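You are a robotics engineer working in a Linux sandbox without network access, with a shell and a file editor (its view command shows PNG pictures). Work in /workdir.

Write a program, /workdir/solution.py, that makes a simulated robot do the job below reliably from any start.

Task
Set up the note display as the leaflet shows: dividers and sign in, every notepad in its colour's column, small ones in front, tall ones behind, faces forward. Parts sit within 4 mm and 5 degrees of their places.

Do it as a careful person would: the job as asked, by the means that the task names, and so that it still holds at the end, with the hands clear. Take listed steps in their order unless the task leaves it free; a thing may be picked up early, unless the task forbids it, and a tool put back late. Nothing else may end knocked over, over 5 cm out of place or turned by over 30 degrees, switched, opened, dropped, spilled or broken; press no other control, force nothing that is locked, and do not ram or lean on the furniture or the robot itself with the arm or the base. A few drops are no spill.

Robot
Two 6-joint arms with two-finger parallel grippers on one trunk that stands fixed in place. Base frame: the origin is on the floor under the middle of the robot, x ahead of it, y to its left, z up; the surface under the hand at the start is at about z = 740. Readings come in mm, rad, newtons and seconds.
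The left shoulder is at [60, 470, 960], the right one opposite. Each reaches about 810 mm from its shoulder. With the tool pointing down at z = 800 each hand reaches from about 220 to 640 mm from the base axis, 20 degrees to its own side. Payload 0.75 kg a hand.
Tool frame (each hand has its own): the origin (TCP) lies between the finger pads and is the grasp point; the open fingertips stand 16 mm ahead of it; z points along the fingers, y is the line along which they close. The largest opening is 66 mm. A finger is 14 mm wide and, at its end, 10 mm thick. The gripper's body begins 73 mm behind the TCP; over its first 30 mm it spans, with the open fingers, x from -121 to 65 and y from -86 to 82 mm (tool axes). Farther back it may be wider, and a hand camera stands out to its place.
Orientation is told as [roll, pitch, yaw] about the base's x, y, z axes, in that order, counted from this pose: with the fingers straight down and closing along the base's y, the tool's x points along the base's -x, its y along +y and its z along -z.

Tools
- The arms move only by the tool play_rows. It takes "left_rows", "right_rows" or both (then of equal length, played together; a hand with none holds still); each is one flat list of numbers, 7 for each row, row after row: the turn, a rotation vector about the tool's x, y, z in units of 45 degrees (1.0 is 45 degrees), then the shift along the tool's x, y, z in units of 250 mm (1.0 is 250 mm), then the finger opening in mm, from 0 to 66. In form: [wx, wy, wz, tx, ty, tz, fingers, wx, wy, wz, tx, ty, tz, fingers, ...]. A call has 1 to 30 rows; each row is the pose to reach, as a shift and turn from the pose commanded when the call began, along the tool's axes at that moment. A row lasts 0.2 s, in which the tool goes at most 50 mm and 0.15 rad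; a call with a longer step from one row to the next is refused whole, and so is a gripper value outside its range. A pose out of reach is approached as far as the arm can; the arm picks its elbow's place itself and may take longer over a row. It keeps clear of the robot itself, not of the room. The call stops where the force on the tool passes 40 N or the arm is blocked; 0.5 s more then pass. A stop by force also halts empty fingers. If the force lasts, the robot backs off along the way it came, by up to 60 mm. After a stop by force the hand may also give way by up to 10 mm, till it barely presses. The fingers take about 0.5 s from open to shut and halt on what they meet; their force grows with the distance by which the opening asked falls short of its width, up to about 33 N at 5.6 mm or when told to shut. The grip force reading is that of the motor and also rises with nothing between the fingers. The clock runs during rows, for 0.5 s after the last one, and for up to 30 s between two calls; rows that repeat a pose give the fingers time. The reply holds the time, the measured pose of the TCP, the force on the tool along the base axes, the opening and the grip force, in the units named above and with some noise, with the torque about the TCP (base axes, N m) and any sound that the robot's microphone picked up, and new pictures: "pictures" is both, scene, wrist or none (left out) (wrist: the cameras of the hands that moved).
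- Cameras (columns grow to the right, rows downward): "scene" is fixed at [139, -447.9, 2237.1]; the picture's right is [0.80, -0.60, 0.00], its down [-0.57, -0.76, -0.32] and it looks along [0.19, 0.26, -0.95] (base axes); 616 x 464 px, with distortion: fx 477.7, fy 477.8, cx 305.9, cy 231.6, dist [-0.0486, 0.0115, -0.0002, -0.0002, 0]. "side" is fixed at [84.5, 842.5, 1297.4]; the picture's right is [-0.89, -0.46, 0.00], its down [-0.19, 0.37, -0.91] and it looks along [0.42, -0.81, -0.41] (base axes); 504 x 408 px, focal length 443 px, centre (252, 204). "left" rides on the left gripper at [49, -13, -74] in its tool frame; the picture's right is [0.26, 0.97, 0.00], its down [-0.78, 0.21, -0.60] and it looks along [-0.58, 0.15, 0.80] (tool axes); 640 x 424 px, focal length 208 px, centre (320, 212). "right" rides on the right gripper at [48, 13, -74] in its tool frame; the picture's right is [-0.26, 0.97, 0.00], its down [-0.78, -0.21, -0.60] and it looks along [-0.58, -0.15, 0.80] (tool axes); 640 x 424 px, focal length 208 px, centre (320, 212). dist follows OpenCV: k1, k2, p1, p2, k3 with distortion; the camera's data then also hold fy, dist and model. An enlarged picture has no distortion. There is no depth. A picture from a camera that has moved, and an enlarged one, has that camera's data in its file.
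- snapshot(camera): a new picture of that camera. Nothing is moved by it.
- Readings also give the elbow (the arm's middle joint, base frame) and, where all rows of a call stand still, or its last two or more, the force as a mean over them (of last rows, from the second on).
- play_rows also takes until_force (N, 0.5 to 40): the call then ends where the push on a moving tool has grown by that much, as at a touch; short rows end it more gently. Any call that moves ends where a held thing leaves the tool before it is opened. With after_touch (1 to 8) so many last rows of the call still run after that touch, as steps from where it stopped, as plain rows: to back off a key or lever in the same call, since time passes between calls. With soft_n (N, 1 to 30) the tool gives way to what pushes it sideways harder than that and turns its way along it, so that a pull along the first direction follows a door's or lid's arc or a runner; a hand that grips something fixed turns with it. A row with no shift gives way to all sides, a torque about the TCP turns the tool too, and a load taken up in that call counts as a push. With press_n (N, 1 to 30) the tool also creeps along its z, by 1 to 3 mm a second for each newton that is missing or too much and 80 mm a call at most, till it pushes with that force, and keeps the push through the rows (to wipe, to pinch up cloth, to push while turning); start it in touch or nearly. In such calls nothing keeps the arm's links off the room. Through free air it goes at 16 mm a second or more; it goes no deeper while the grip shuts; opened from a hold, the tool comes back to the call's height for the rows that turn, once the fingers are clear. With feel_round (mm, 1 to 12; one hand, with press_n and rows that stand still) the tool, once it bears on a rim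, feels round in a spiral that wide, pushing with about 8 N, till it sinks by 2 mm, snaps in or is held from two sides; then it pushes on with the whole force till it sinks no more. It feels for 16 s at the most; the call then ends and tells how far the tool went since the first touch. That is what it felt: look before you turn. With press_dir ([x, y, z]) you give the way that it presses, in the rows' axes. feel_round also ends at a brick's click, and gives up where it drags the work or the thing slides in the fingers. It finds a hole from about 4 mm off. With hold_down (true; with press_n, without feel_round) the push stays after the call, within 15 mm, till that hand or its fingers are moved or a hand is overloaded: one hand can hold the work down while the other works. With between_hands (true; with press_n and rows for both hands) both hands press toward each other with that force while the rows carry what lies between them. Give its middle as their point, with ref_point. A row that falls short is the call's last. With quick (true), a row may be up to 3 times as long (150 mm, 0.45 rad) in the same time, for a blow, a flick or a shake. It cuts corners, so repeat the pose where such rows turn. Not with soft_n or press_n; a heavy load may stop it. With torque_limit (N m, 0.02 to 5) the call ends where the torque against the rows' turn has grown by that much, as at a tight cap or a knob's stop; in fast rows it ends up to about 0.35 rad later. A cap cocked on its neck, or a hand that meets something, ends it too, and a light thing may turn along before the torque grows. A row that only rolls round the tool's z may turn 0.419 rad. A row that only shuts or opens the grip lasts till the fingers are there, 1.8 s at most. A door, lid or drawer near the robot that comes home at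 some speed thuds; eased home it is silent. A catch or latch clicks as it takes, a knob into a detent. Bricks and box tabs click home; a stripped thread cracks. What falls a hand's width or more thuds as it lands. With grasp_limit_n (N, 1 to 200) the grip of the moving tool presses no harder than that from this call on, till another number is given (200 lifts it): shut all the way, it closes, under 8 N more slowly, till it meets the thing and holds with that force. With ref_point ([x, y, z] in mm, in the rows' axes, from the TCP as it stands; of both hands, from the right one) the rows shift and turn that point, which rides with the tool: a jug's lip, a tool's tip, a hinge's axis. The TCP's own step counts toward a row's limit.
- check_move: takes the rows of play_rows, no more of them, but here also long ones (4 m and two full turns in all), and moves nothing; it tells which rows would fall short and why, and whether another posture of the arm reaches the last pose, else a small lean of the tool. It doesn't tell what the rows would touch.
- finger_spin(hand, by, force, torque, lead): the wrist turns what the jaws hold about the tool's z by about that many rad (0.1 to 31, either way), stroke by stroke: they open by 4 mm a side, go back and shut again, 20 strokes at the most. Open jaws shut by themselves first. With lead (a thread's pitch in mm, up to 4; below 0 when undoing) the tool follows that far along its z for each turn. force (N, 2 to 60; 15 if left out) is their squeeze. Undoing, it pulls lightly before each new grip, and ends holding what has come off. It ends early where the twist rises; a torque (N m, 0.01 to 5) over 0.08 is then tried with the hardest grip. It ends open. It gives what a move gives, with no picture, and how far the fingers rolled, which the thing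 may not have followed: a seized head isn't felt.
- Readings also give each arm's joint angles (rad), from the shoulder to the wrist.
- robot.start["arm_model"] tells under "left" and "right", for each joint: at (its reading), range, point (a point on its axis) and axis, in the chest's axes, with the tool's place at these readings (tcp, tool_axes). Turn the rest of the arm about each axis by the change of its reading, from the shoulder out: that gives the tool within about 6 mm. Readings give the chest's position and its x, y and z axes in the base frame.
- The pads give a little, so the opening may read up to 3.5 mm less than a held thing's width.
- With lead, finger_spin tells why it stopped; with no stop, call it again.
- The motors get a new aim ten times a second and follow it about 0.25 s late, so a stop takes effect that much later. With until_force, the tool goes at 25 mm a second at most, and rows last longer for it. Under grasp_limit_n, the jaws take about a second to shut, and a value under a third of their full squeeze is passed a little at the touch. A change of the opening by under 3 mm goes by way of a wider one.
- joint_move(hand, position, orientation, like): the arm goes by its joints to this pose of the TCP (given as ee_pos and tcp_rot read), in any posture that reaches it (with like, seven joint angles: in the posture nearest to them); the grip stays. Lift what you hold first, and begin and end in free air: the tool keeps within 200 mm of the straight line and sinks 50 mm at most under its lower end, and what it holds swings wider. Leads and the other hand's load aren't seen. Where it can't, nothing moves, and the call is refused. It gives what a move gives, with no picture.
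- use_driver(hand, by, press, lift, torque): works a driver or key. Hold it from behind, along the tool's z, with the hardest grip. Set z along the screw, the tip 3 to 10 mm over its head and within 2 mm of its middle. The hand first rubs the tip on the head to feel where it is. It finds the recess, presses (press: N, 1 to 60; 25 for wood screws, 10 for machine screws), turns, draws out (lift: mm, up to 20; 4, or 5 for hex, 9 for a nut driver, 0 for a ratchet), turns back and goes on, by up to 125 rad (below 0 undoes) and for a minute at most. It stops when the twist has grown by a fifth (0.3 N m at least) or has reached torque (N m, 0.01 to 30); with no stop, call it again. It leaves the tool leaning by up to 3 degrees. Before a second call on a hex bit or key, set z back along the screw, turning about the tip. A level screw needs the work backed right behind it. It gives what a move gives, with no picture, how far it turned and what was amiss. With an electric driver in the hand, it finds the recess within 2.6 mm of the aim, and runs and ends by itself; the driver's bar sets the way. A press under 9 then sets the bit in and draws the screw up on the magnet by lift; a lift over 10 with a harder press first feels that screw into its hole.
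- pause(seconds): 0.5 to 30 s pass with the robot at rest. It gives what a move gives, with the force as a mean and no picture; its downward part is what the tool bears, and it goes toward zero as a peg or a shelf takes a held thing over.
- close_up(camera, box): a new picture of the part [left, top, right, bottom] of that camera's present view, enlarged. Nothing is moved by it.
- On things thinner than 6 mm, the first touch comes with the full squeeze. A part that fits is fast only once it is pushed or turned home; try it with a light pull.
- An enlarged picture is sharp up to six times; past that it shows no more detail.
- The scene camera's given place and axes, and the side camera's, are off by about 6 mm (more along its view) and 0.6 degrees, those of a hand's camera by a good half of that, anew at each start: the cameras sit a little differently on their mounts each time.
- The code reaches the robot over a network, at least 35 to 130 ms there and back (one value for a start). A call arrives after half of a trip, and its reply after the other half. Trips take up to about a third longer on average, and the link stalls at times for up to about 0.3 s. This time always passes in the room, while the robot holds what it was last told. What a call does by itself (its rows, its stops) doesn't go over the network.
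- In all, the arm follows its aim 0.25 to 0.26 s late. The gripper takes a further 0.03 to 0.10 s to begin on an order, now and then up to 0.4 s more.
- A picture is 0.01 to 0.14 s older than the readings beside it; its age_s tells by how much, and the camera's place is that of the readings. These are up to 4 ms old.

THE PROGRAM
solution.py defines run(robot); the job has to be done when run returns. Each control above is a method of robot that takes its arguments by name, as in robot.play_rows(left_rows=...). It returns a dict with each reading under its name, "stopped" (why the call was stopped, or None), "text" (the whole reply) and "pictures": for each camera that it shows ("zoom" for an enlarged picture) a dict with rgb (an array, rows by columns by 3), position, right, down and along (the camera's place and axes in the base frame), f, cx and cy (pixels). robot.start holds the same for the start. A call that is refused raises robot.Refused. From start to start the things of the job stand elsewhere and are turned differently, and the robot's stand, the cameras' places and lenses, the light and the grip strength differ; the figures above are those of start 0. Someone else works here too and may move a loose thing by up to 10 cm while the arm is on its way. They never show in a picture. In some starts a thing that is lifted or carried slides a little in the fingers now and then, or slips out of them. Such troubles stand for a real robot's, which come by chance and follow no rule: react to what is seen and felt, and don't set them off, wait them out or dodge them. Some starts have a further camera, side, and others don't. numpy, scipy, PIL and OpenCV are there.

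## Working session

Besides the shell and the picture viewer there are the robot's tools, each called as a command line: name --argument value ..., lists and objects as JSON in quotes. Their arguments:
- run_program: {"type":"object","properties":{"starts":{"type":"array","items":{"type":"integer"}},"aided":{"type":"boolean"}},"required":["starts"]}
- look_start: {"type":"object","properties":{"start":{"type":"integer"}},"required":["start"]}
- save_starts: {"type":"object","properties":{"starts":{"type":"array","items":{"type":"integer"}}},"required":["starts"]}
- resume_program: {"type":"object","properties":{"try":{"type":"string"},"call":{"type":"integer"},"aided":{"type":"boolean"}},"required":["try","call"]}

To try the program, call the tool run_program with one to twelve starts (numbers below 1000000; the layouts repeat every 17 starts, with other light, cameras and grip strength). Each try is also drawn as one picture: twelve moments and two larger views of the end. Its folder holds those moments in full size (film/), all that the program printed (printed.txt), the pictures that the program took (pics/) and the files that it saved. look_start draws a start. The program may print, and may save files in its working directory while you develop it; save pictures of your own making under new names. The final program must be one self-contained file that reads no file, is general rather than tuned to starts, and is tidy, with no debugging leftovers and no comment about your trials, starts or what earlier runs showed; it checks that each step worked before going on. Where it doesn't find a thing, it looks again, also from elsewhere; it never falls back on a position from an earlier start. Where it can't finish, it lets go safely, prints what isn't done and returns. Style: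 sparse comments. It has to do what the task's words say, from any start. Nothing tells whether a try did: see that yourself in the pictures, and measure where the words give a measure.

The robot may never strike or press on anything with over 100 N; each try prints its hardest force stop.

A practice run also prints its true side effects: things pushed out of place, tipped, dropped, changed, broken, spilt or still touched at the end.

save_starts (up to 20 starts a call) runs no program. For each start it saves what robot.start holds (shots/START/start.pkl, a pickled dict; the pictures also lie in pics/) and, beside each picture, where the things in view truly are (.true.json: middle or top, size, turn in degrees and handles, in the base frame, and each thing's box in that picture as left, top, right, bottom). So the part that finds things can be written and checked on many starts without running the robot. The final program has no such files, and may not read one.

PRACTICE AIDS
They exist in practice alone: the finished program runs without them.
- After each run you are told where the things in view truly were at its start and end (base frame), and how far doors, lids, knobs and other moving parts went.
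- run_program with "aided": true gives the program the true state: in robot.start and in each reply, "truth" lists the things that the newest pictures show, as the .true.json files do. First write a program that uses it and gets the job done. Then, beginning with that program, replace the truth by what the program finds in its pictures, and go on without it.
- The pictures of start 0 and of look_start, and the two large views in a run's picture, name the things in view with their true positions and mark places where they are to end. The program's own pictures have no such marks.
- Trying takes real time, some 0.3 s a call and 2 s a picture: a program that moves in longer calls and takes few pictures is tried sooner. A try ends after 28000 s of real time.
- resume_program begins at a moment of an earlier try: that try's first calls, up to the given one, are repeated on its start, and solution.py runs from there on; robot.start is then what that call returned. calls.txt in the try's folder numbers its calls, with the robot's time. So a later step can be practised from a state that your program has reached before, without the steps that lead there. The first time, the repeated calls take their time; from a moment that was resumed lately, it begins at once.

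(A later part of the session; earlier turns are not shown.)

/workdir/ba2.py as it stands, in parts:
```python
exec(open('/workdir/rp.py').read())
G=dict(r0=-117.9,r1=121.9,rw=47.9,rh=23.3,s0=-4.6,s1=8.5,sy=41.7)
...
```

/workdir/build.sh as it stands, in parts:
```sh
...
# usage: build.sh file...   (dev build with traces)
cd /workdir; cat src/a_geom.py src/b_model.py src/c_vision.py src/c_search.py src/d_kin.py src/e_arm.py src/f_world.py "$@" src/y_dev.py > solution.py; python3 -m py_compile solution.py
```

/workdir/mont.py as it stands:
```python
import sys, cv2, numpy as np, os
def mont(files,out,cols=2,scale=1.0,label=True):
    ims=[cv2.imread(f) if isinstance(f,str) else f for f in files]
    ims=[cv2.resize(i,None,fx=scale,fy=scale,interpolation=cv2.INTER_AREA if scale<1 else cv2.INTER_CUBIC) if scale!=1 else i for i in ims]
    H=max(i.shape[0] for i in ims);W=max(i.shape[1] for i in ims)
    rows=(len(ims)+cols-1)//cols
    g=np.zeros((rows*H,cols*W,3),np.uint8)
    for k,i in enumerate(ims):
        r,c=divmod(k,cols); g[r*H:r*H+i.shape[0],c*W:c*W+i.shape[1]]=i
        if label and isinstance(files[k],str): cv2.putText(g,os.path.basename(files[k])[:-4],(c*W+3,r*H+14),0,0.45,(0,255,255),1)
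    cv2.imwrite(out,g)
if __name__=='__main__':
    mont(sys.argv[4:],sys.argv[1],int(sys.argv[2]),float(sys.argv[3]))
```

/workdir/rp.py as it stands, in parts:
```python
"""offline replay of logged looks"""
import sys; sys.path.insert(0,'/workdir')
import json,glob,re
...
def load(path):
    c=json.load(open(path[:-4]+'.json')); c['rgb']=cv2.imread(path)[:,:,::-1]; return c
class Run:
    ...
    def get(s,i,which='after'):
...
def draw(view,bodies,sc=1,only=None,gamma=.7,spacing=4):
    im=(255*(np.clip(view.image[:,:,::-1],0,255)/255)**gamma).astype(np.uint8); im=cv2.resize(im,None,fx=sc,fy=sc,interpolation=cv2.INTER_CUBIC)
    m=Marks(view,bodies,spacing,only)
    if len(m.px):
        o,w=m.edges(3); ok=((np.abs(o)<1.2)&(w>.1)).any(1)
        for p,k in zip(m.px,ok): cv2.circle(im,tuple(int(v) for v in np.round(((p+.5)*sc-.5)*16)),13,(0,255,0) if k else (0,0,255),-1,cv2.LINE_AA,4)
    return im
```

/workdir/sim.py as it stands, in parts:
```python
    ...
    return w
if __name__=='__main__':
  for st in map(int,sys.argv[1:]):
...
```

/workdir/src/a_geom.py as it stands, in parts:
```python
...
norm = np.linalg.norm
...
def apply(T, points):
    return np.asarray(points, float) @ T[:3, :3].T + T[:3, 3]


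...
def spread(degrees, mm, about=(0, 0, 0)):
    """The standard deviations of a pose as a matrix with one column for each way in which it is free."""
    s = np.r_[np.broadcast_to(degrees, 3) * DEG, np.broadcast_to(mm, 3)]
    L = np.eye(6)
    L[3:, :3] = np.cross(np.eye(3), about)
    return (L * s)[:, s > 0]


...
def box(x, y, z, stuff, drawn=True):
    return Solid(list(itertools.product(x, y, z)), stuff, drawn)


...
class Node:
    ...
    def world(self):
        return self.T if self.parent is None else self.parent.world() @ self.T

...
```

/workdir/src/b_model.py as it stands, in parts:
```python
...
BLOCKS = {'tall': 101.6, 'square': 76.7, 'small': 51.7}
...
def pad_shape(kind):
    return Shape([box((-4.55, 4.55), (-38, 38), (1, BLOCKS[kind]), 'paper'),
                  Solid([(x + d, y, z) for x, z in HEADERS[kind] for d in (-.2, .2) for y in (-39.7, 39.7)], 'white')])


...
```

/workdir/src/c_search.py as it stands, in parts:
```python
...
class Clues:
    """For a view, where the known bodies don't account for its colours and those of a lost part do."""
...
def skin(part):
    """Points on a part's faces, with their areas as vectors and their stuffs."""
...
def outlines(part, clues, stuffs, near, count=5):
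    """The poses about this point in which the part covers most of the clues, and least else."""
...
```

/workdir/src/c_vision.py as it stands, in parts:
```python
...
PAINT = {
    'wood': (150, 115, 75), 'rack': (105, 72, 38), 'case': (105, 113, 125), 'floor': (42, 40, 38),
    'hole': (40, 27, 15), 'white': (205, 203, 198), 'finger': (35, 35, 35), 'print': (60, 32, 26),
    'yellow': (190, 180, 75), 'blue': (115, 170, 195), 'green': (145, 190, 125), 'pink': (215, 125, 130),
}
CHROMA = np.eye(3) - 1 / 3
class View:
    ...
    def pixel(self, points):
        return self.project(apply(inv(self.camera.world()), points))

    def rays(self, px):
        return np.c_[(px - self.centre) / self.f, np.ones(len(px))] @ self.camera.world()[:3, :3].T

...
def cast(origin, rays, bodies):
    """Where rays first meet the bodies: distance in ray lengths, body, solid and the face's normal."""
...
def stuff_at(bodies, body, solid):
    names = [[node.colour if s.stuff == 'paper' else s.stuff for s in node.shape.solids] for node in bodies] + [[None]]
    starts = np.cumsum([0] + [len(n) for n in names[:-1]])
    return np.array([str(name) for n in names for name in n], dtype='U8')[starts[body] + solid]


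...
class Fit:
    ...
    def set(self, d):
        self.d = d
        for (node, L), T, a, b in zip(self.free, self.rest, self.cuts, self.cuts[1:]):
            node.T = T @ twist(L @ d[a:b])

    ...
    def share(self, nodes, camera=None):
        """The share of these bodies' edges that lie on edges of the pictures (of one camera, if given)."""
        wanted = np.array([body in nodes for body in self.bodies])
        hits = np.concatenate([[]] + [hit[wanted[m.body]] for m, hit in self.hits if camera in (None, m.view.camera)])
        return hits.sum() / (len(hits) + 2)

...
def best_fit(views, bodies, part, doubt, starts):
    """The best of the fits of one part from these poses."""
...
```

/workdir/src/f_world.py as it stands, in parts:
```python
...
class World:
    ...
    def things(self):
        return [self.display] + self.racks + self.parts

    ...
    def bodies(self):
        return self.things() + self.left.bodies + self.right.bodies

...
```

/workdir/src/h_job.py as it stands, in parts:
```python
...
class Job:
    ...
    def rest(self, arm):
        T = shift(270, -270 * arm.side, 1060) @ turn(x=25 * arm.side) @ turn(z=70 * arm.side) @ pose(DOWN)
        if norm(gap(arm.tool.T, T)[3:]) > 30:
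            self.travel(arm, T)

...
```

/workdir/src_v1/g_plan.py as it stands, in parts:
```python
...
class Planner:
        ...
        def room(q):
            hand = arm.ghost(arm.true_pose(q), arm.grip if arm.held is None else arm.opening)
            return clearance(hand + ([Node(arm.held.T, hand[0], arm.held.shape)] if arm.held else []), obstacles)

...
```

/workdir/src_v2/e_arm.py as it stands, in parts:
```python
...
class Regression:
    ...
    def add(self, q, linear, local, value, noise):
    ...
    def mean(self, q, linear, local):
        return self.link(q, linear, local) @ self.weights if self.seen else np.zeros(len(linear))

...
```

run_program --starts '[2,3,4,6]' --aided true

```text
start 2: the program ran to its end; ended at 412 s after 236 calls; force stops 0; side effects: none; picture: runs/019_start2/film.png
truly, at the start (base frame, mm): small bagged notepad middle [374.0, 72.0, 784.0], turned -89.0 degrees; small bagged notepad middle [414.0, 73.0, 784.0], turned -89.0 degrees; square bagged notepad middle [454.0, 74.0, 796.0], turned -89.0 degrees; square bagged notepad middle [494.0, 75.0, 796.0], turned -89.0 degrees; tall bagged notepad middle [534.0, 76.0, 812.0], turned -89.0 degrees; tall bagged notepad middle [574.0, 77.0, 812.0], turned -89.0 degrees; small bagged notepad middle [382.0, -445.0, 784.0], turned -90.0 degrees; small bagged notepad middle [422.0, -445.0, 784.0], turned -90.0 degrees; square bagged notepad middle [462.0, -445.0, 796.0], turned -90.0 degrees; square bagged notepad middle [502.0, -445.0, 796.0], turned -90.0 degrees; tall bagged notepad middle [542.0, -444.0, 812.0], turned -90.0 degrees; tall bagged notepad middle [582.0, -444.0, 812.0], turned -90.0 degrees; display divider middle [348.0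, -553.0, 805.0], turned -81.0 degrees; display divider middle [352.0, -582.0, 805.0], turned -81.0 degrees; display divider middle [357.0, -612.0, 805.0], turned -81.0 degrees; header sign middle [464.0, 225.0, 788.0], turned -27.0 degrees
truly, at the end (base frame, mm): small bagged notepad middle [374.0, 74.0, 784.0], turned -89.0 degrees; small bagged notepad middle [436.0, -147.0, 803.0], turned -90.0 degrees; square bagged notepad middle [454.0, 74.0, 796.0], turned -89.0 degrees; square bagged notepad middle [486.0, 75.0, 796.0], turned -89.0 degrees; tall bagged notepad middle [503.0, 74.0, 816.0], turned -89.0 degrees; tall bagged notepad middle [574.0, 77.0, 812.0], turned -89.0 degrees; small bagged notepad middle [382.0, -445.0, 784.0], turned -90.0 degrees; small bagged notepad middle [422.0, -445.0, 784.0], turned -90.0 degrees; square bagged notepad middle [454.0, -444.0, 796.0], turned -90.0 degrees; square bagged notepad middle [467.0, -537.0, 756.0], turned 14.0 degrees; tall bagged notepad middle [521.0, -270.0, 872.0], turned -90.0 degrees; tall bagged notepad middle [582.0, -444.0, 812.0], turned -90.0 degrees; display divider middle [350.0, -571.0, 814.0], turned -82.0 degrees; display divider middle [352.0, -587.0, 805.0], turned -82.0 degrees; display divider middle [356.0, -611.0, 805.0], turned -82.0 degrees; header sign middle [333.0, -65.0, 755.0], turned -86.0 degrees

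start 3: the program ran to its end; ended at 341 s after 204 calls; force stops 0; side effects: none; picture: runs/019_start3/film.png
truly, at the start (base frame, mm): small bagged notepad middle [396.0, 186.0, 784.0], turned -96.0 degrees; small bagged notepad middle [436.0, 181.0, 784.0], turned -96.0 degrees; square bagged notepad middle [475.0, 177.0, 796.0], turned -96.0 degrees; square bagged notepad middle [515.0, 172.0, 796.0], turned -96.0 degrees; tall bagged notepad middle [555.0, 168.0, 812.0], turned -96.0 degrees; tall bagged notepad middle [595.0, 163.0, 812.0], turned -96.0 degrees; small bagged notepad middle [379.0, -353.0, 784.0], turned -90.0 degrees; small bagged notepad middle [419.0, -353.0, 784.0], turned -90.0 degrees; square bagged notepad middle [459.0, -353.0, 796.0], turned -90.0 degrees; square bagged notepad middle [499.0, -352.0, 796.0], turned -90.0 degrees; tall bagged notepad middle [539.0, -352.0, 812.0], turned -90.0 degrees; tall bagged notepad middle [579.0, -352.0, 812.0], turned -90.0 degrees; display divider middle [581.0, -489.0, 805.0], turned -125.0 degrees; display divider middle [564.0, -514.0, 805.0], turned -125.0 degrees; display divider middle [546.0, -538.0, 805.0], turned -125.0 degrees; header sign middle [490.0, 284.0, 788.0], turned -3.0 degrees
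truly, at the end (base frame, mm): small bagged notepad middle [396.0, 186.0, 784.0], turned -96.0 degrees; small bagged notepad middle [346.0, 63.0, 745.0], turned 24.0 degrees; square bagged notepad middle [475.0, 177.0, 796.0], turned -96.0 degrees; square bagged notepad middle [515.0, 172.0, 796.0], turned -96.0 degrees; tall bagged notepad middle [514.0, -25.0, 809.0], turned -10.0 degrees; tall bagged notepad middle [601.0, 162.0, 812.0], turned -96.0 degrees; small bagged notepad middle [379.0, -353.0, 784.0], turned -90.0 degrees; small bagged notepad middle [419.0, -353.0, 784.0], turned -90.0 degrees; square bagged notepad middle [419.0, -216.0, 765.0], turned -128.0 degrees; square bagged notepad middle [499.0, -352.0, 796.0], turned -90.0 degrees; tall bagged notepad middle [539.0, -352.0, 812.0], turned -90.0 degrees; tall bagged notepad middle [578.0, -354.0, 812.0], turned -89.0 degrees; display divider middle [674.0, -290.0, 755.0], turned -20.0 degrees; display divider middle [564.0, -513.0, 805.0], turned -125.0 degrees; display divider middle [547.0, -538.0, 805.0], turned -125.0 degrees; header sign middle [506.0, 194.0, 849.0], turned -49.0 degrees

start 4: the program ran to its end; ended at 447 s after 277 calls; force stops 0; side effects: none; picture: runs/019_start4/film.png
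truly, at the start (base frame, mm): small bagged notepad middle [313.0, 175.0, 784.0], turned -91.0 degrees; small bagged notepad middle [353.0, 174.0, 784.0], turned -91.0 degrees; square bagged notepad middle [393.0, 173.0, 796.0], turned -91.0 degrees; square bagged notepad middle [433.0, 172.0, 796.0], turned -91.0 degrees; tall bagged notepad middle [473.0, 171.0, 812.0], turned -91.0 degrees; tall bagged notepad middle [513.0, 170.0, 812.0], turned -91.0 degrees; small bagged notepad middle [314.0, -357.0, 784.0], turned -84.0 degrees; small bagged notepad middle [354.0, -353.0, 784.0], turned -84.0 degrees; square bagged notepad middle [394.0, -349.0, 796.0], turned -84.0 degrees; square bagged notepad middle [434.0, -345.0, 796.0], turned -84.0 degrees; tall bagged notepad middle [474.0, -341.0, 812.0], turned -84.0 degrees; tall bagged notepad middle [513.0, -336.0, 812.0], turned -84.0 degrees; display divider middle [469.0, -482.0, 805.0], turned -63.0 degrees; display divider middle [483.0, -509.0, 805.0], turned -63.0 degrees; display divider middle [497.0, -535.0, 805.0], turned -63.0 degrees; header sign middle [373.0, 290.0, 788.0], turned 2.0 degrees
truly, at the end (base frame, mm): small bagged notepad middle [313.0, 176.0, 784.0], turned -92.0 degrees; small bagged notepad middle [364.0, 158.0, 802.0], turned -91.0 degrees; square bagged notepad middle [386.0, 176.0, 796.0], turned -92.0 degrees; square bagged notepad middle [406.0, 176.0, 804.0], turned -94.0 degrees; tall bagged notepad middle [521.0, -39.0, 872.0], turned -90.0 degrees; tall bagged notepad middle [513.0, 171.0, 812.0], turned -92.0 degrees; small bagged notepad middle [314.0, -357.0, 784.0], turned -84.0 degrees; small bagged notepad middle [354.0, -353.0, 784.0], turned -84.0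 degrees; square bagged notepad middle [394.0, -349.0, 796.0], turned -84.0 degrees; square bagged notepad middle [434.0, -344.0, 796.0], turned -84.0 degrees; tall bagged notepad middle [474.0, -340.0, 812.0], turned -84.0 degrees; tall bagged notepad middle [536.0, -200.0, 901.0], turned -88.0 degrees; display divider middle [267.0, -78.0, 742.0], turned -21.0 degrees; display divider middle [483.0, -509.0, 805.0], turned -63.0 degrees; display divider middle [496.0, -536.0, 805.0], turned -63.0 degrees; header sign middle [343.0, -13.0, 745.0], turned -92.0 degrees

start 6: the program ran to its end; ended at 406 s after 231 calls; force stops 0; side effects: none; picture: runs/019_start6/film.png
truly, at the start (base frame, mm): small bagged notepad middle [385.0, 159.0, 784.0], turned -85.0 degrees; small bagged notepad middle [425.0, 162.0, 784.0], turned -85.0 degrees; square bagged notepad middle [464.0, 166.0, 796.0], turned -85.0 degrees; square bagged notepad middle [504.0, 169.0, 796.0], turned -85.0 degrees; tall bagged notepad middle [544.0, 172.0, 812.0], turned -85.0 degrees; tall bagged notepad middle [584.0, 176.0, 812.0], turned -85.0 degrees; small bagged notepad middle [363.0, -338.0, 784.0], turned -89.0 degrees; small bagged notepad middle [403.0, -338.0, 784.0], turned -89.0 degrees; square bagged notepad middle [443.0, -337.0, 796.0], turned -89.0 degrees; square bagged notepad middle [483.0, -337.0, 796.0], turned -89.0 degrees; tall bagged notepad middle [523.0, -336.0, 812.0], turned -89.0 degrees; tall bagged notepad middle [563.0, -335.0, 812.0], turned -89.0 degrees; display divider middle [602.0, -476.0, 805.0], turned -101.0 degrees; display divider middle [597.0, -505.0, 805.0], turned -101.0 degrees; display divider middle [591.0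, -535.0, 805.0], turned -101.0 degrees; header sign middle [511.0, 326.0, 788.0], turned 7.0 degrees
truly, at the end (base frame, mm): small bagged notepad middle [384.0, 160.0, 784.0], turned -86.0 degrees; small bagged notepad middle [430.0, 163.0, 784.0], turned -85.0 degrees; square bagged notepad middle [403.0, -42.0, 790.0], turned -87.0 degrees; square bagged notepad middle [504.0, 169.0, 796.0], turned -85.0 degrees; tall bagged notepad middle [533.0, 171.0, 812.0], turned -85.0 degrees; tall bagged notepad middle [555.0, 179.0, 821.0], turned -88.0 degrees; small bagged notepad middle [363.0, -338.0, 784.0], turned -89.0 degrees; small bagged notepad middle [403.0, -338.0, 784.0], turned -89.0 degrees; square bagged notepad middle [428.0, -227.0, 769.0], turned -118.0 degrees; square bagged notepad middle [483.0, -337.0, 796.0], turned -89.0 degrees; tall bagged notepad middle [555.0, -156.0, 829.0], turned -169.0 degrees; tall bagged notepad middle [563.0, -335.0, 812.0], turned -89.0 degrees; display divider middle [561.0, 26.0, 848.0], turned -177.0 degrees; display divider middle [595.0, -507.0, 805.0], turned -101.0 degrees; display divider middle [589.0, -536.0, 805.0], turned -101.0 degrees; header sign middle [338.0, -40.0, 742.0], turned -75.0 degrees
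```

```bash
cd /workdir; grep -h TROUBLE runs/019_*/trace.txt | sort | uniq -c; cat > dr.py <<'E'
import sys; sys.path.insert(0,'/workdir')
exec(open('/workdir/rp.py').read())
def drops(run,starts):
    for st in starts:
        r=Run(run,st)
        for i,k,t,W in pickle.load(open(r.dir+'/drops.pkl','rb')):
            w,views,free=r.get(i); yield st,w,views,w.parts[k],t,W
if __name__=='__main__':
    ims=[]
    for st,w,views,part,t,W in drops('019',(2,3,4,6)):
        v=views[0]; px=v.pixel(np.array([t['centre']]))[0].astype(int)
        im=(255*(np.clip(v.image[:,:,::-1],0,255)/255)**.7).astype(np.uint8); im=np.pad(im,((140,140),(140,140),(0,0)))
        px=np.clip(px,0,v.size)
        c=im[px[1]+40:px[1]+240,px[0]+40:px[0]+240].copy(); cv2.putText(c,f'{len(ims)} s{st} {part.kind} h{W[2,3]-740:.0f} t{t["tilt"]}',(2,12),0,.42,(0,255,255),1); ims.append(c)
    mont(ims,'v/m.png',7)
E
python3 dr.py
```

```text
      1 TROUBLE no grasp found for the pink small notepad
      2 TROUBLE no place found to watch from
      2 TROUBLE the yellow square notepad is not where it was
```

View /workdir/v/m.png

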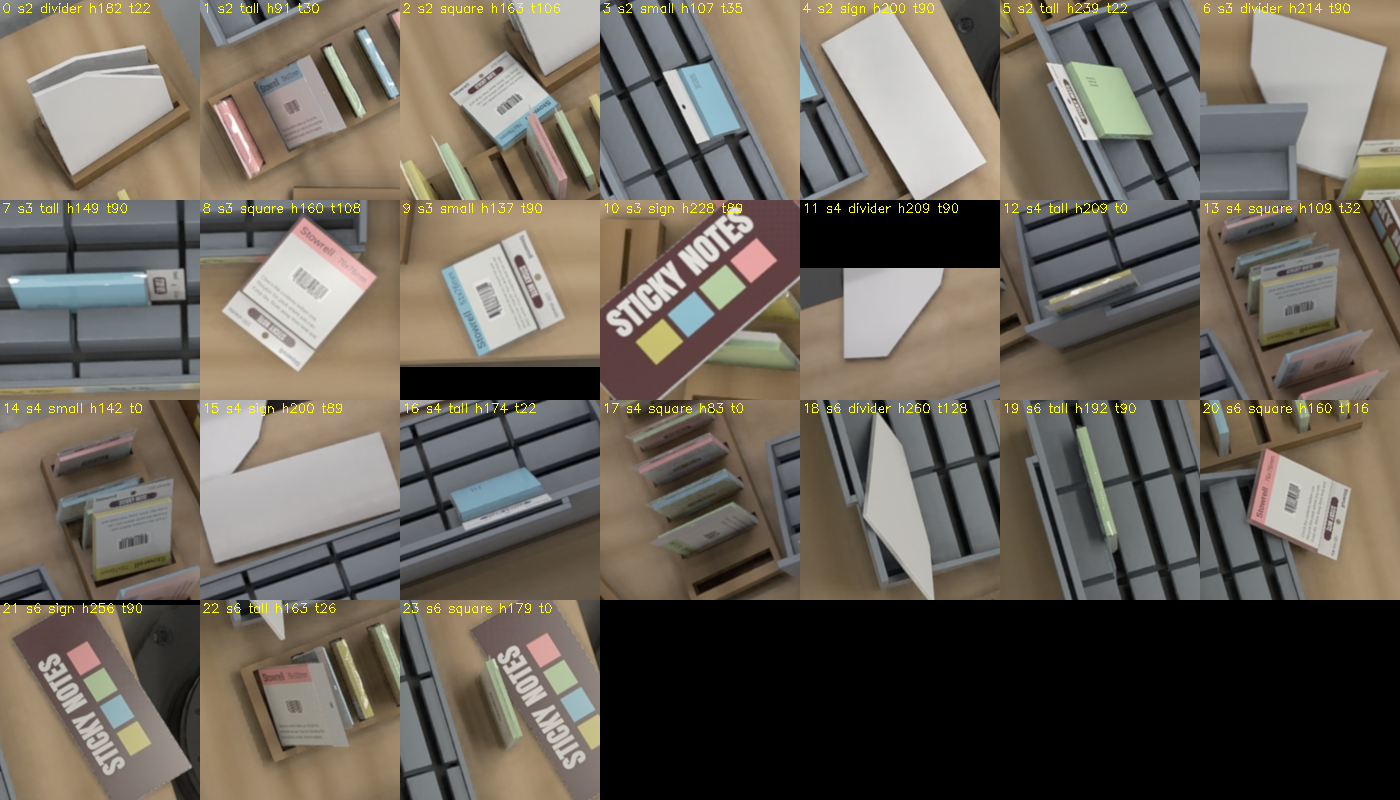

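```bash
cd /workdir; python3 - <<'E'
s=open('src/b_model.py').read()
s=s.replace('''for d in (-.2, .2) for y in (-39.7, 39.7)], 'white')])''','''for d in (-.2, .2) for y in (-39.7, 39.7)], 'white'),
                  box((4.55, 4.6), (-38, 38), (.2 * BLOCKS[kind], BLOCKS[kind]), 'white', False)])''')
open('src/b_model.py','w').write(s)
E
cat > dr2.py <<'E'
exec(open('/workdir/dr.py').read().split("if __name__")[0])
def trace(*a): pass
ims=[]; sel=list(map(int,sys.argv[1:]))
for n,(st,w,views,part,t,W) in enumerate(drops('019',(2,3,4,6))):
    if sel and n not in sel: continue
    t0=time.time(); c=np.array(t['centre'])
    known=[b for b in w.bodies() if b is not part]+w.room[:1]
    stuffs=sorted(set(skin(part)[2]))
    clues=[Clues(v,known,stuffs) for v in views[:1]+views[2::2]]
    area,spot=clues[0].spot(list(range(len(stuffs))))
    near=spot if spot is not None and norm(spot-c)<70 else c+10
    found=outlines(part,clues,stuffs,near); t1=time.time()
    part.parent=None
    mid=(part.shape.lo+part.shape.hi)/2
    fit=best_fit(views[:1]+views[2::2],w.bodies(),part,spread(3,3,mid),found)
    k=[i for i,T in enumerate(found) if T is fit.rest[0] or np.allclose(T,fit.rest[0])]
    e=apply(part.T,mid)-c; tilt=np.degrees(np.arccos(part.T[2,2]))
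    print(n,part.kind,len(clues),'area',round(area),'spot',None if spot is None else round(norm(spot-c)),'| start',k,'share',round(fit.share([part]),2),'err',e.round(),'tilt',round(tilt),t['tilt'],'t',round(t1-t0,1),round(time.time()-t1,1))
    if sel:
        for cl in clues:
            ims.append(cv2.resize(draw(cl.view,w.bodies(),1,[part]),(350,250),interpolation=cv2.INTER_AREA))
            m=np.zeros(cl.maps.shape[1:]+(3,)); m[...,1]=cl.maps[0]; m[...,2]=cl.maps[-1]; m[...,0]=cl.maps.mean(0)
            ims.append(cv2.resize(((m+1)*127).astype(np.uint8),(350,250)))
        while len(ims)%6: ims.append(np.zeros((250,350,3),np.uint8))
if ims: mont(ims,'v/m.png',6,.66)
E
python3 dr2.py
```

```text
0 divider 2 area 3729 spot 58 | start [2] share 0.48 err [ -4.   2. -12.] tilt 28 22 t 3.8 1.1
1 tall 3 area 40337 spot 284 | start [4] share 0.5 err [  0.   0. -19.] tilt 31 30 t 4.5 1.5
2 square 2 area 10020 spot 54 | start [1] share 0.81 err [-3.  1. -1.] tilt 107 106 t 2.1 1.1
3 small 3 area 1322 spot 17 | start [0] share 0.84 err [-1.  2.  0.] tilt 35 35 t 2.8 0.8
4 sign 3 area 13013 spot 16 | start [1] share 0.71 err [-1.  3. -1.] tilt 88 90 t 8.0 1.9
5 tall 3 area 3934 spot 41 | start [0] share 0.77 err [-1.  1. -0.] tilt 22 22 t 4.5 0.9
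6 divider 3 area 9982 spot 31 | start [2] share 0.75 err [ 7.  0. -1.] tilt 89 90 t 5.2 1.1
7 tall 3 area 9571 spot 358 | start [1] share 0.84 err [ 6. -0. -0.] tilt 90 90 t 4.4 1.3
8 square 3 area 8964 spot 284 | start [0] share 0.83 err [ 5.  0. -1.] tilt 108 108 t 3.1 1.2
9 small 3 area 3057 spot 202 | start [0] share 0.82 err [ 6. -1. -1.] tilt 90 90 t 2.6 0.7
10 sign 3 area 6308 spot 108 | start [0] share 0.39 err [79. 23. 37.] tilt 154 89 t 7.5 1.7
11 divider 3 area 5253 spot 443 | start [0] share 0.55 err [-8. -2.  1.] tilt 90 90 t 5.0 0.8
12 tall 3 area 2328 spot 295 | start [0] share 0.77 err [-6. -3.  1.] tilt 0 0 t 4.4 0.9
13 square 3 area 32346 spot 273 | start [3] share 0.62 err [ -1.  -2. -12.] tilt 36 32 t 3.3 1.5
14 small 3 area 11103 spot 291 | start [1] share 0.78 err [-6. -1.  0.] tilt 0 0 t 2.8 1.7
15 sign 3 area 21751 spot 26 | start [0] share 0.72 err [-6. -1. -1.] tilt 91 89 t 7.3 1.3
16 tall 3 area 13647 spot 298 | start [0] share 0.76 err [-5. -2. -0.] tilt 22 22 t 4.7 0.9
17 square 3 area 11640 spot 300 | start [0] share 0.8 err [-8. -1.  1.] tilt 0 0 t 3.3 0.8
18 divider 3 area 228 spot 246 | start [0] share 0.78 err [-1.  4. -0.] tilt 128 128 t 5.3 0.8
19 tall 3 area 1035 spot 40 | start [4] share 0.82 err [ 1.  5. -0.] tilt 90 90 t 4.6 1.9
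20 square 3 area 6265 spot 28 | start [0] share 0.83 err [ 1.  3. -1.] tilt 117 116 t 3.3 0.8
21 sign 3 area 7245 spot 25 | start [1] share 0.52 err [-2.  1. -4.] tilt 82 90 t 6.9 1.7
22 tall 3 area 1577 spot 267 | start [3] share 0.3 err [99. 24. 36.] tilt 84 26 t 4.8 1.6
23 square 3 area 4349 spot 188 | start [1] share 0.77 err [-0.  2.  1.] tilt 0 0 t 3.2 1.7
```

```bash
cd /workdir; python3 dr2.py 0 1 10 13 21 22 >/dev/null
```

```text
(no output)
```

View /workdir/v/m.png

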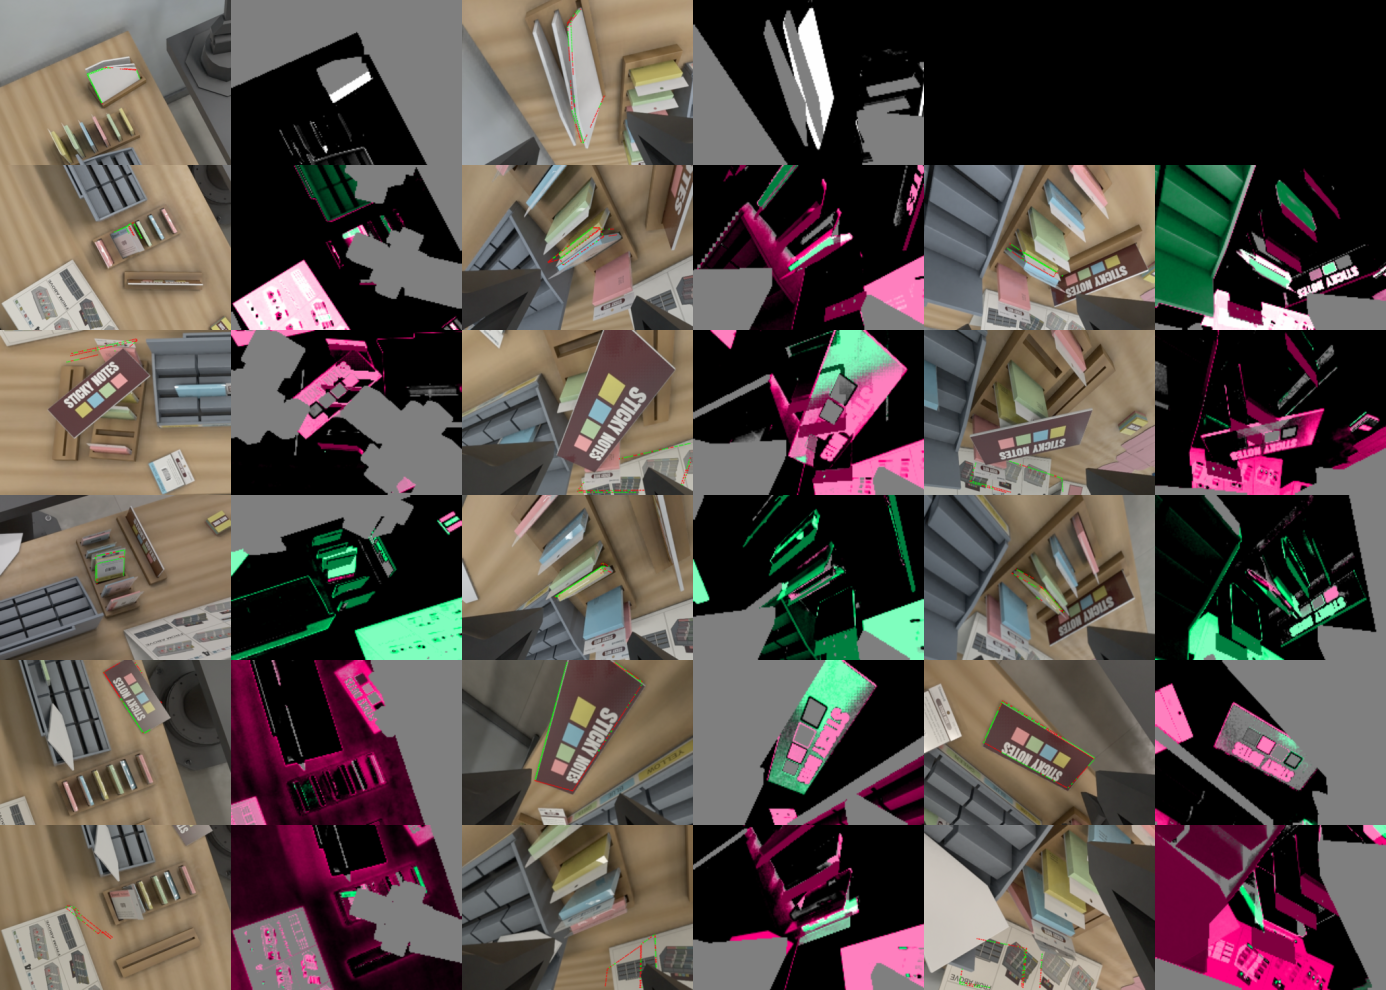

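```bash
cd /workdir; cat > /tmp/c.py <<'E'
exec(open('/workdir/dr.py').read().split("if __name__")[0])
np.set_printoptions(precision=2)
import collections
acc=collections.defaultdict(list)
for n,(st,w,views,part,t,W) in enumerate(drops('019',(2,3,4,6))):
    if n%2: continue
    for vi,v in enumerate(views[:1]+views[2::2]):
        known=[b for b in (w.things() if vi==0 else w.bodies()) if b is not part]+w.room
        px=np.stack(np.meshgrid(*(np.arange(1,k,5) for k in v.size)),2).reshape(-1,2)
        d,b,s,nn=cast(v.camera.world()[:3,3],v.rays(px),known); S=stuff_at(known,b,s); seen=np.log(v.image[px[:,1],px[:,0]]+8)
        u={k:np.median(seen[S==k],0) for k in PAINT if (S==k).sum()>40}
        if 'case' in u and 'wood' in u:
            ref=(u['case']-np.log(np.add(PAINT['case'],8))+u['wood']-np.log(np.add(PAINT['wood'],8)))/2
            for k in u: acc[k].append(u[k]-ref)
for k,v in acc.items():
    v=np.array(v); print(k,len(v),PAINT[k],(np.exp(np.median(v,0))-8).round(),'chroma sd',(v@CHROMA).std(0),'bright sd',v.mean(1).std().round(2))
E
python3 /tmp/c.py
```

```text
wood 33 (150, 115, 75) [167. 132.  92.] chroma sd [0.02 0.01 0.02] bright sd 0.12
rack 33 (105, 72, 38) [106.  79.  50.] chroma sd [0.04 0.02 0.05] bright sd 0.19
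case 33 (105, 113, 125) [ 94.  98. 102.] chroma sd [0.02 0.01 0.02] bright sd 0.12
hole 28 (40, 27, 15) [71. 56. 34.] chroma sd [0.06 0.07 0.08] bright sd 0.22
white 30 (205, 203, 198) [189. 177. 160.] chroma sd [0.05 0.02 0.05] bright sd 0.27
yellow 18 (190, 180, 75) [158. 142.  70.] chroma sd [0.07 0.04 0.11] bright sd 0.26
green 23 (145, 190, 125) [131. 141.  95.] chroma sd [0.04 0.03 0.05] bright sd 0.26
finger 21 (35, 35, 35) [43. 41. 36.] chroma sd [0.04 0.01 0.04] bright sd 0.15
floor 22 (42, 40, 38) [25. 26. 27.] chroma sd [0.02 0.01 0.02] bright sd 0.18
pink 15 (215, 125, 130) [174. 110. 103.] chroma sd [0.05 0.02 0.03] bright sd 0.23
blue 16 (115, 170, 195) [102. 127. 136.] chroma sd [0.08 0.03 0.05] bright sd 0.18
print 4 (60, 32, 26) [65. 49. 36.] chroma sd [0.04 0.02 0.03] bright sd 0.23
```

```bash
cd /workdir; ls; cat build.sh; wc -l src/*.py src_v2/*.py
```

```text
D.pkl
G.pkl
G2.pkl
__pycache__
ba2.py
build.sh
dev.py
dr.py
dr2.py
mont.py
pics
plt.py
rec006.pkl
rp.py
runs
shots
sim.py
sim2.py
solution.py
src
src_v1
src_v2
start0
tr.sh
v
vw.py
#!/bin/bash
# usage: build.sh file...   (dev build with traces)
cd /workdir; cat src/a_geom.py src/b_model.py src/c_vision.py src/c_search.py src/d_kin.py src/e_arm.py src/f_world.py "$@" src/y_dev.py > solution.py; python3 -m py_compile solution.py
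   178 src/a_geom.py
    73 src/b_model.py
    29 src/b_model_param.py
   105 src/c_search.py
   347 src/c_vision.py
    96 src/d_kin.py
   253 src/e_arm.py
   212 src/f_world.py
   270 src/g_plan.py
   185 src/h_job.py
    64 src/t_drop.py
   205 src/t_scan.py
    46 src/t_test1.py
    32 src/t_test2.py
    41 src/x_base.py
    60 src/y_dev.py
   174 src_v2/a_geom.py
    72 src_v2/b_model.py
    29 src_v2/b_model_param.py
   331 src_v2/c_vision.py
    96 src_v2/d_kin.py
   253 src_v2/e_arm.py
   186 src_v2/f_world.py
   198 src_v2/g_plan.py
   231 src_v2/h_job.py
   205 src_v2/t_scan.py
    46 src_v2/t_test1.py
    32 src_v2/t_test2.py
    41 src_v2/x_base.py
    57 src_v2/y_dev.py
  4147 total
```

```bash
cd /workdir; cat src/a_geom.py src/b_model.py
```

```text
"""Sets up the note display: dividers, tall, square and small notepads, then the sign.

Lengths are in mm. Every thing is a set of convex solids; their edges are fitted to the pictures, which
gives the true place of a hand, of what it holds and of the slot that this goes into.
"""
import itertools
import math

import cv2
import numpy as np
from scipy.linalg import block_diag, cho_factor, cho_solve
from scipy.spatial import ConvexHull
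from scipy.spatial.transform import Rotation

# ---------------------------------------------------------------- poses

DEG = np.pi / 180
UP = np.array([0., 0., 1.])
norm = np.linalg.norm


def rot(v):
    angle = math.hypot(*v) + 1e-12
    x, y, z = (float(k) / angle for k in v)
    s, c = math.sin(angle), math.cos(angle)
    t = 1 - c
    return np.array([[t * x * x + c, t * x * y - s * z, t * x * z + s * y],
                     [t * x * y + s * z, t * y * y + c, t * y * z - s * x],
                     [t * x * z - s * y, t * y * z + s * x, t * z * z + c]])


def rotvec(R):
    return Rotation.from_matrix(R[:3, :3]).as_rotvec()


def pose(R=None, p=(0, 0, 0)):
    T = np.eye(4)
    if R is not None:
        T[:3, :3] = R
    T[:3, 3] = p
    return T


def shift(x=0, y=0, z=0):
    return pose(None, (x, y, z))


def turn(x=0, y=0, z=0):
    return pose(rot(np.array([x, y, z]) * DEG))


def inv(T):
    return pose(T[:3, :3].T, -T[:3, :3].T @ T[:3, 3])


def twist(v):
    return pose(rot(v[:3]), v[3:])


def untwist(T):
    return np.r_[rotvec(T), T[:3, 3]]


def apply(T, points):
    return np.asarray(points, float) @ T[:3, :3].T + T[:3, 3]


def blend(A, B, s):
    return A @ twist(untwist(inv(A) @ B) * s)


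def spread(degrees, mm, about=(0, 0, 0)):
    """The standard deviations of a pose as a matrix with one column for each way in which it is free."""
    s = np.r_[np.broadcast_to(degrees, 3) * DEG, np.broadcast_to(mm, 3)]
    L = np.eye(6)
    L[3:, :3] = np.cross(np.eye(3), about)
    return (L * s)[:, s > 0]


def widened(A, B):
    return np.linalg.cholesky(A @ A.T + B @ B.T)


def aimed(z, y, p):
    z = z / norm(z)
    x = np.cross(y, z) / norm(np.cross(y, z))
    return pose(np.c_[x, np.cross(z, x), z], p)


def raised(T, height):
    return shift(z=height) @ T


# ---------------------------------------------------------------- solids

class Solid:
    def __init__(self, points, stuff, drawn=True):
        self.points, self.stuff, self.drawn = np.array(points, float), stuff, drawn
        planes = []
        for e in ConvexHull(self.points).equations:
            if not any(np.abs(e - p).max() < 1e-4 for p in planes):
                planes.append(e)
        self.planes = np.array(planes)
        on = np.abs(self.points @ self.planes[:, :3].T + self.planes[:, 3]) < 1e-4
        self.edges = []
        for i, j in itertools.combinations(range(len(on)), 2):
            both = self.planes[on[i] & on[j], :3]
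            if len(both) >= 2 and both[0] @ both[1] < 0.995:
                self.edges.append((i, j, both[0], both[1]))


def box(x, y, z, stuff, drawn=True):
    return Solid(list(itertools.product(x, y, z)), stuff, drawn)


class Shape:
    """Solids, with points along their edges."""

    def __init__(self, solids, step=1.5):
        self.solids = solids
        most = max(len(s.planes) for s in solids)
        self.planes = np.array([np.resize(s.planes, (most, 4)) for s in solids])
        rows = []
        for k, s in enumerate(solids):
            for i, j, a, b in s.edges:
                d = s.points[j] - s.points[i]
                n = max(2, int(norm(d) / step))
                for t in (np.arange(n) + .5) / n:
                    rows.append(np.r_[s.points[i] + t * d, d / n, a, b, k, i, j, t])
        rows = np.array(rows)
        self.at, self.step, self.side_a, self.side_b = np.split(rows[:, :12], 4, axis=1)
        self.owner = rows[:, 12].astype(int)
        self.source = rows[:, 13:]
        self.drawn = np.array([s.drawn for s in solids])[self.owner]
        corners = np.vstack([s.points for s in solids])
        self.lo, self.hi = corners.min(0), corners.max(0)
        self.probes = np.vstack([corners, self.at[::4]])


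class Node:
    """A frame, fixed to its parent, that may carry a shape."""

    def __init__(self, T, parent=None, shape=None):
        self.T, self.parent, self.shape = T, parent, shape
        self.colour = None

    def world(self):
        return self.T if self.parent is None else self.parent.world() @ self.T

    def under(self, other):
        return self is other or (self.parent is not None and self.parent.under(other))

    def attach(self, parent):
        T = self.world()
        self.parent, self.T = parent, T if parent is None else inv(parent.world()) @ T


def bounds(nodes):
    """The bodies' poses, and the middles and half sizes of upright boxes round them."""
    W = np.array([node.world() for node in nodes])
    lo, hi = np.array([(node.shape.lo, node.shape.hi) for node in nodes]).transpose(1, 0, 2)[..., None]
    return W, (W[:, :3, :3] @ (lo + hi))[..., 0] / 2 + W[:, :3, 3], (np.abs(W[:, :3, :3]) @ (hi - lo))[..., 0] / 2


def clearance(these, those, far=25.):
    """The least distance between two sets of bodies, up to far."""
    (A, middle_a, half_a), (B, middle_b, half_b) = bounds(these), bounds(those)
    apart = (np.abs(middle_a[:, None] - middle_b) - half_a[:, None] - half_b).max(2)
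    for i, j in zip(*np.unravel_index(np.argsort(apart, None), apart.shape)):
        if apart[i, j] > max(far, 0):
            break
        for one, other, T in ((these[i], those[j], inv(B[j]) @ A[i]), (those[j], these[i], inv(A[i]) @ B[j])):
            p, shape = apply(T, one.shape.probes), other.shape
            p = p[np.maximum(shape.lo - p, p - shape.hi).max(1) < far]
            if len(p):
                depths = (shape.planes.reshape(-1, 4) @ np.vstack([p.T, np.ones(len(p))])).reshape(len(shape.planes), -1, len(p))
                far = min(far, depths.max(1).min())
    return far


# ---------------------------------------------------------------- the things
# A part's frame: origin in the middle of its lower edge, x through it (its face looks along -x), z up.

TABLE = 740.
PITCH = 88.1
ROWS = {'tall': (29.8, 50.), 'square': (-10.2, 30.), 'small': (-50.2, 10.)}
# The top of the paper, and x and z of the header card's lower and upper edge.
BLOCKS = {'tall': 101.6, 'square': 76.7, 'small': 51.7}
HEADERS = {'tall': ((5.1, 103.8), (5.1, 132.1)), 'square': ((1, 79), (2.6, 100.2)), 'small': ((1, 54.1), (2.6, 75.3))}
# The heights above its place at which a part's lower edge meets the first and the last rim on its way down.
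MOUTHS = {'tall': (70, 19), 'square': (70, 19), 'small': (60, 19.3), 'divider': (83.4, 21.5), 'sign': (17.3, 17.3)}
COLOURS = ('yellow', 'blue', 'green', 'pink')


def display_shape():
    inner, outer = 173.2, 179.4
    solids = [box((-76, -69.7), (-outer, outer), (0, 31.7), 'case'), box((68, 74.3), (-outer, outer), (0, 172.1), 'case'),
              box((-69.7, 68), (-inner, inner), (0, 10.2), 'floor'), box((79.9, 85), (-106.8, 106.8), (144.2, 172.1), 'case'),
              box((-76.3, -76), (-inner, inner), (5, 28.7), 'label', False)]
    wall = ((-69.7, 0), (-69.7, 39.5), (20.4, 91.4), (68, 107), (68, 0))
    for k in (-1, 1):
        solids.append(Solid([(x, k * y, z) for x, z in wall for y in (inner, outer)], 'case'))
        solids.append(box((74.3, 79.9), (k * 101, k * 106.8), (144.2, 172.1), 'case'))
    for c in range(4):
        y = (inner - c * PITCH, inner - c * PITCH - 82.1)
        for x, h in (((-69.7, -56.8), 29.3), ((-43.7, -16.8), 49.1), ((-3.7, 23.2), 69), ((36.3, 68), 93.6)):
            solids.append(box(x, y, (10.2, h), 'case'))
        solids += [box((-16.8, -3.7), y, (10.2, 29.8), 'floor'), box((23.2, 36.3), y, (10.2, 49.9), 'floor')]
    return Shape(solids)


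def pad_shape(kind):
    return Shape([box((-4.55, 4.55), (-38, 38), (1, BLOCKS[kind]), 'paper'),
                  Solid([(x + d, y, z) for x, z in HEADERS[kind] for d in (-.2, .2) for y in (-39.7, 39.7)], 'white'),
                  box((4.55, 4.6), (-38, 38), (.2 * BLOCKS[kind], BLOCKS[kind]), 'white', False)])


def finger_shape(k):
    blade = [(x, k * y, 16) for x in (-5, 5) for y in (-.1, 1.7)] + [(x, k * y, -36) for x in (-23, 16) for y in (5, 27)]
    root = [(x, k * y, z) for z, xs, ys in ((-34, (-25, 20), (3.5, 26)), (-45, (-31, 27), (4, 29)), (-74, (-31, 28), (6, 29)))
            for x in xs for y in ys]
    return Shape([Solid(blade, 'finger'), Solid(root, 'mask', False)])


SHAPES = {kind: pad_shape(kind) for kind in ROWS}
SHAPES.update({
    'display': display_shape(),
    'divider': Shape([Solid([(x, y, z) for x in (-2.4, 2.4) for y, z in
                             ((-68.2, 0), (-68.2, 45.1), (11.1, 104.1), (67.6, 116.7), (67.6, 0))], 'white')]),
    'sign': Shape([box((-2, 2), (-99.6, 99.6), (0, 84.2), 'white'), box((-2.1, -2), (-99.6, 99.6), (0, 84.2), 'print', False)]),
    'pad rack': Shape([box((-117.9, 122.2), (-47.9, 47.9), (0, 23.3), 'rack')]
                      + [box((x - 7, x + 7), (-41.6, 41.6), (22.3, 23.35), 'hole') for x in range(-100, 101, 40)]),
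    'divider rack': Shape([box((-42.9, 42.9), (-76, 79), (0, 21), 'rack')]),
    'sign rack': Shape([box((-24.9, 24.9), (-109.9, 109.9), (0, 19.3), 'rack')]),
})

STAND = Shape([box((-200, 190), (-600, 600), (700, 835), 'mask')], 40.)
LINK = Shape([box((-38, 38), (-38, 38), (-20, 320), 'mask', False)], 8.)

# The table top, the wall and the leaflet, in the display's frame.
ROOM = [Shape([solid], 40.) for solid in (
    box((-225, 450), (-540, 900), (-30, 0), 'wood'), box((-600, 450), (-600, -545), (0, 700), 'mask'),
    Solid([(x, y, z) for x, z in ((130, 0), (280, 330), (320, 0)) for y in (170, 740)], 'mask'))]


def hand_shape(side):
    """The gripper's body in the tool frame: rail, motor, wrist, the large block with its bracket and the camera."""
    return Shape([box(x, y, z, 'mask', False) for x, y, z in (
        ((-22, 17), (-77, 77), (-99, -74)), ((-39, 28), (-40, 40), (-130, -92)), ((-35, 35), (-32, 32), (-225, -130)),
        ((-122, -69), (-27, 27), (-135, -85)), ((-69, -39), (-22, 22), (-125, -92)),
        ((37, 63), (side * 13 - 10, side * 13 + 10), (-87, -61)))])
```

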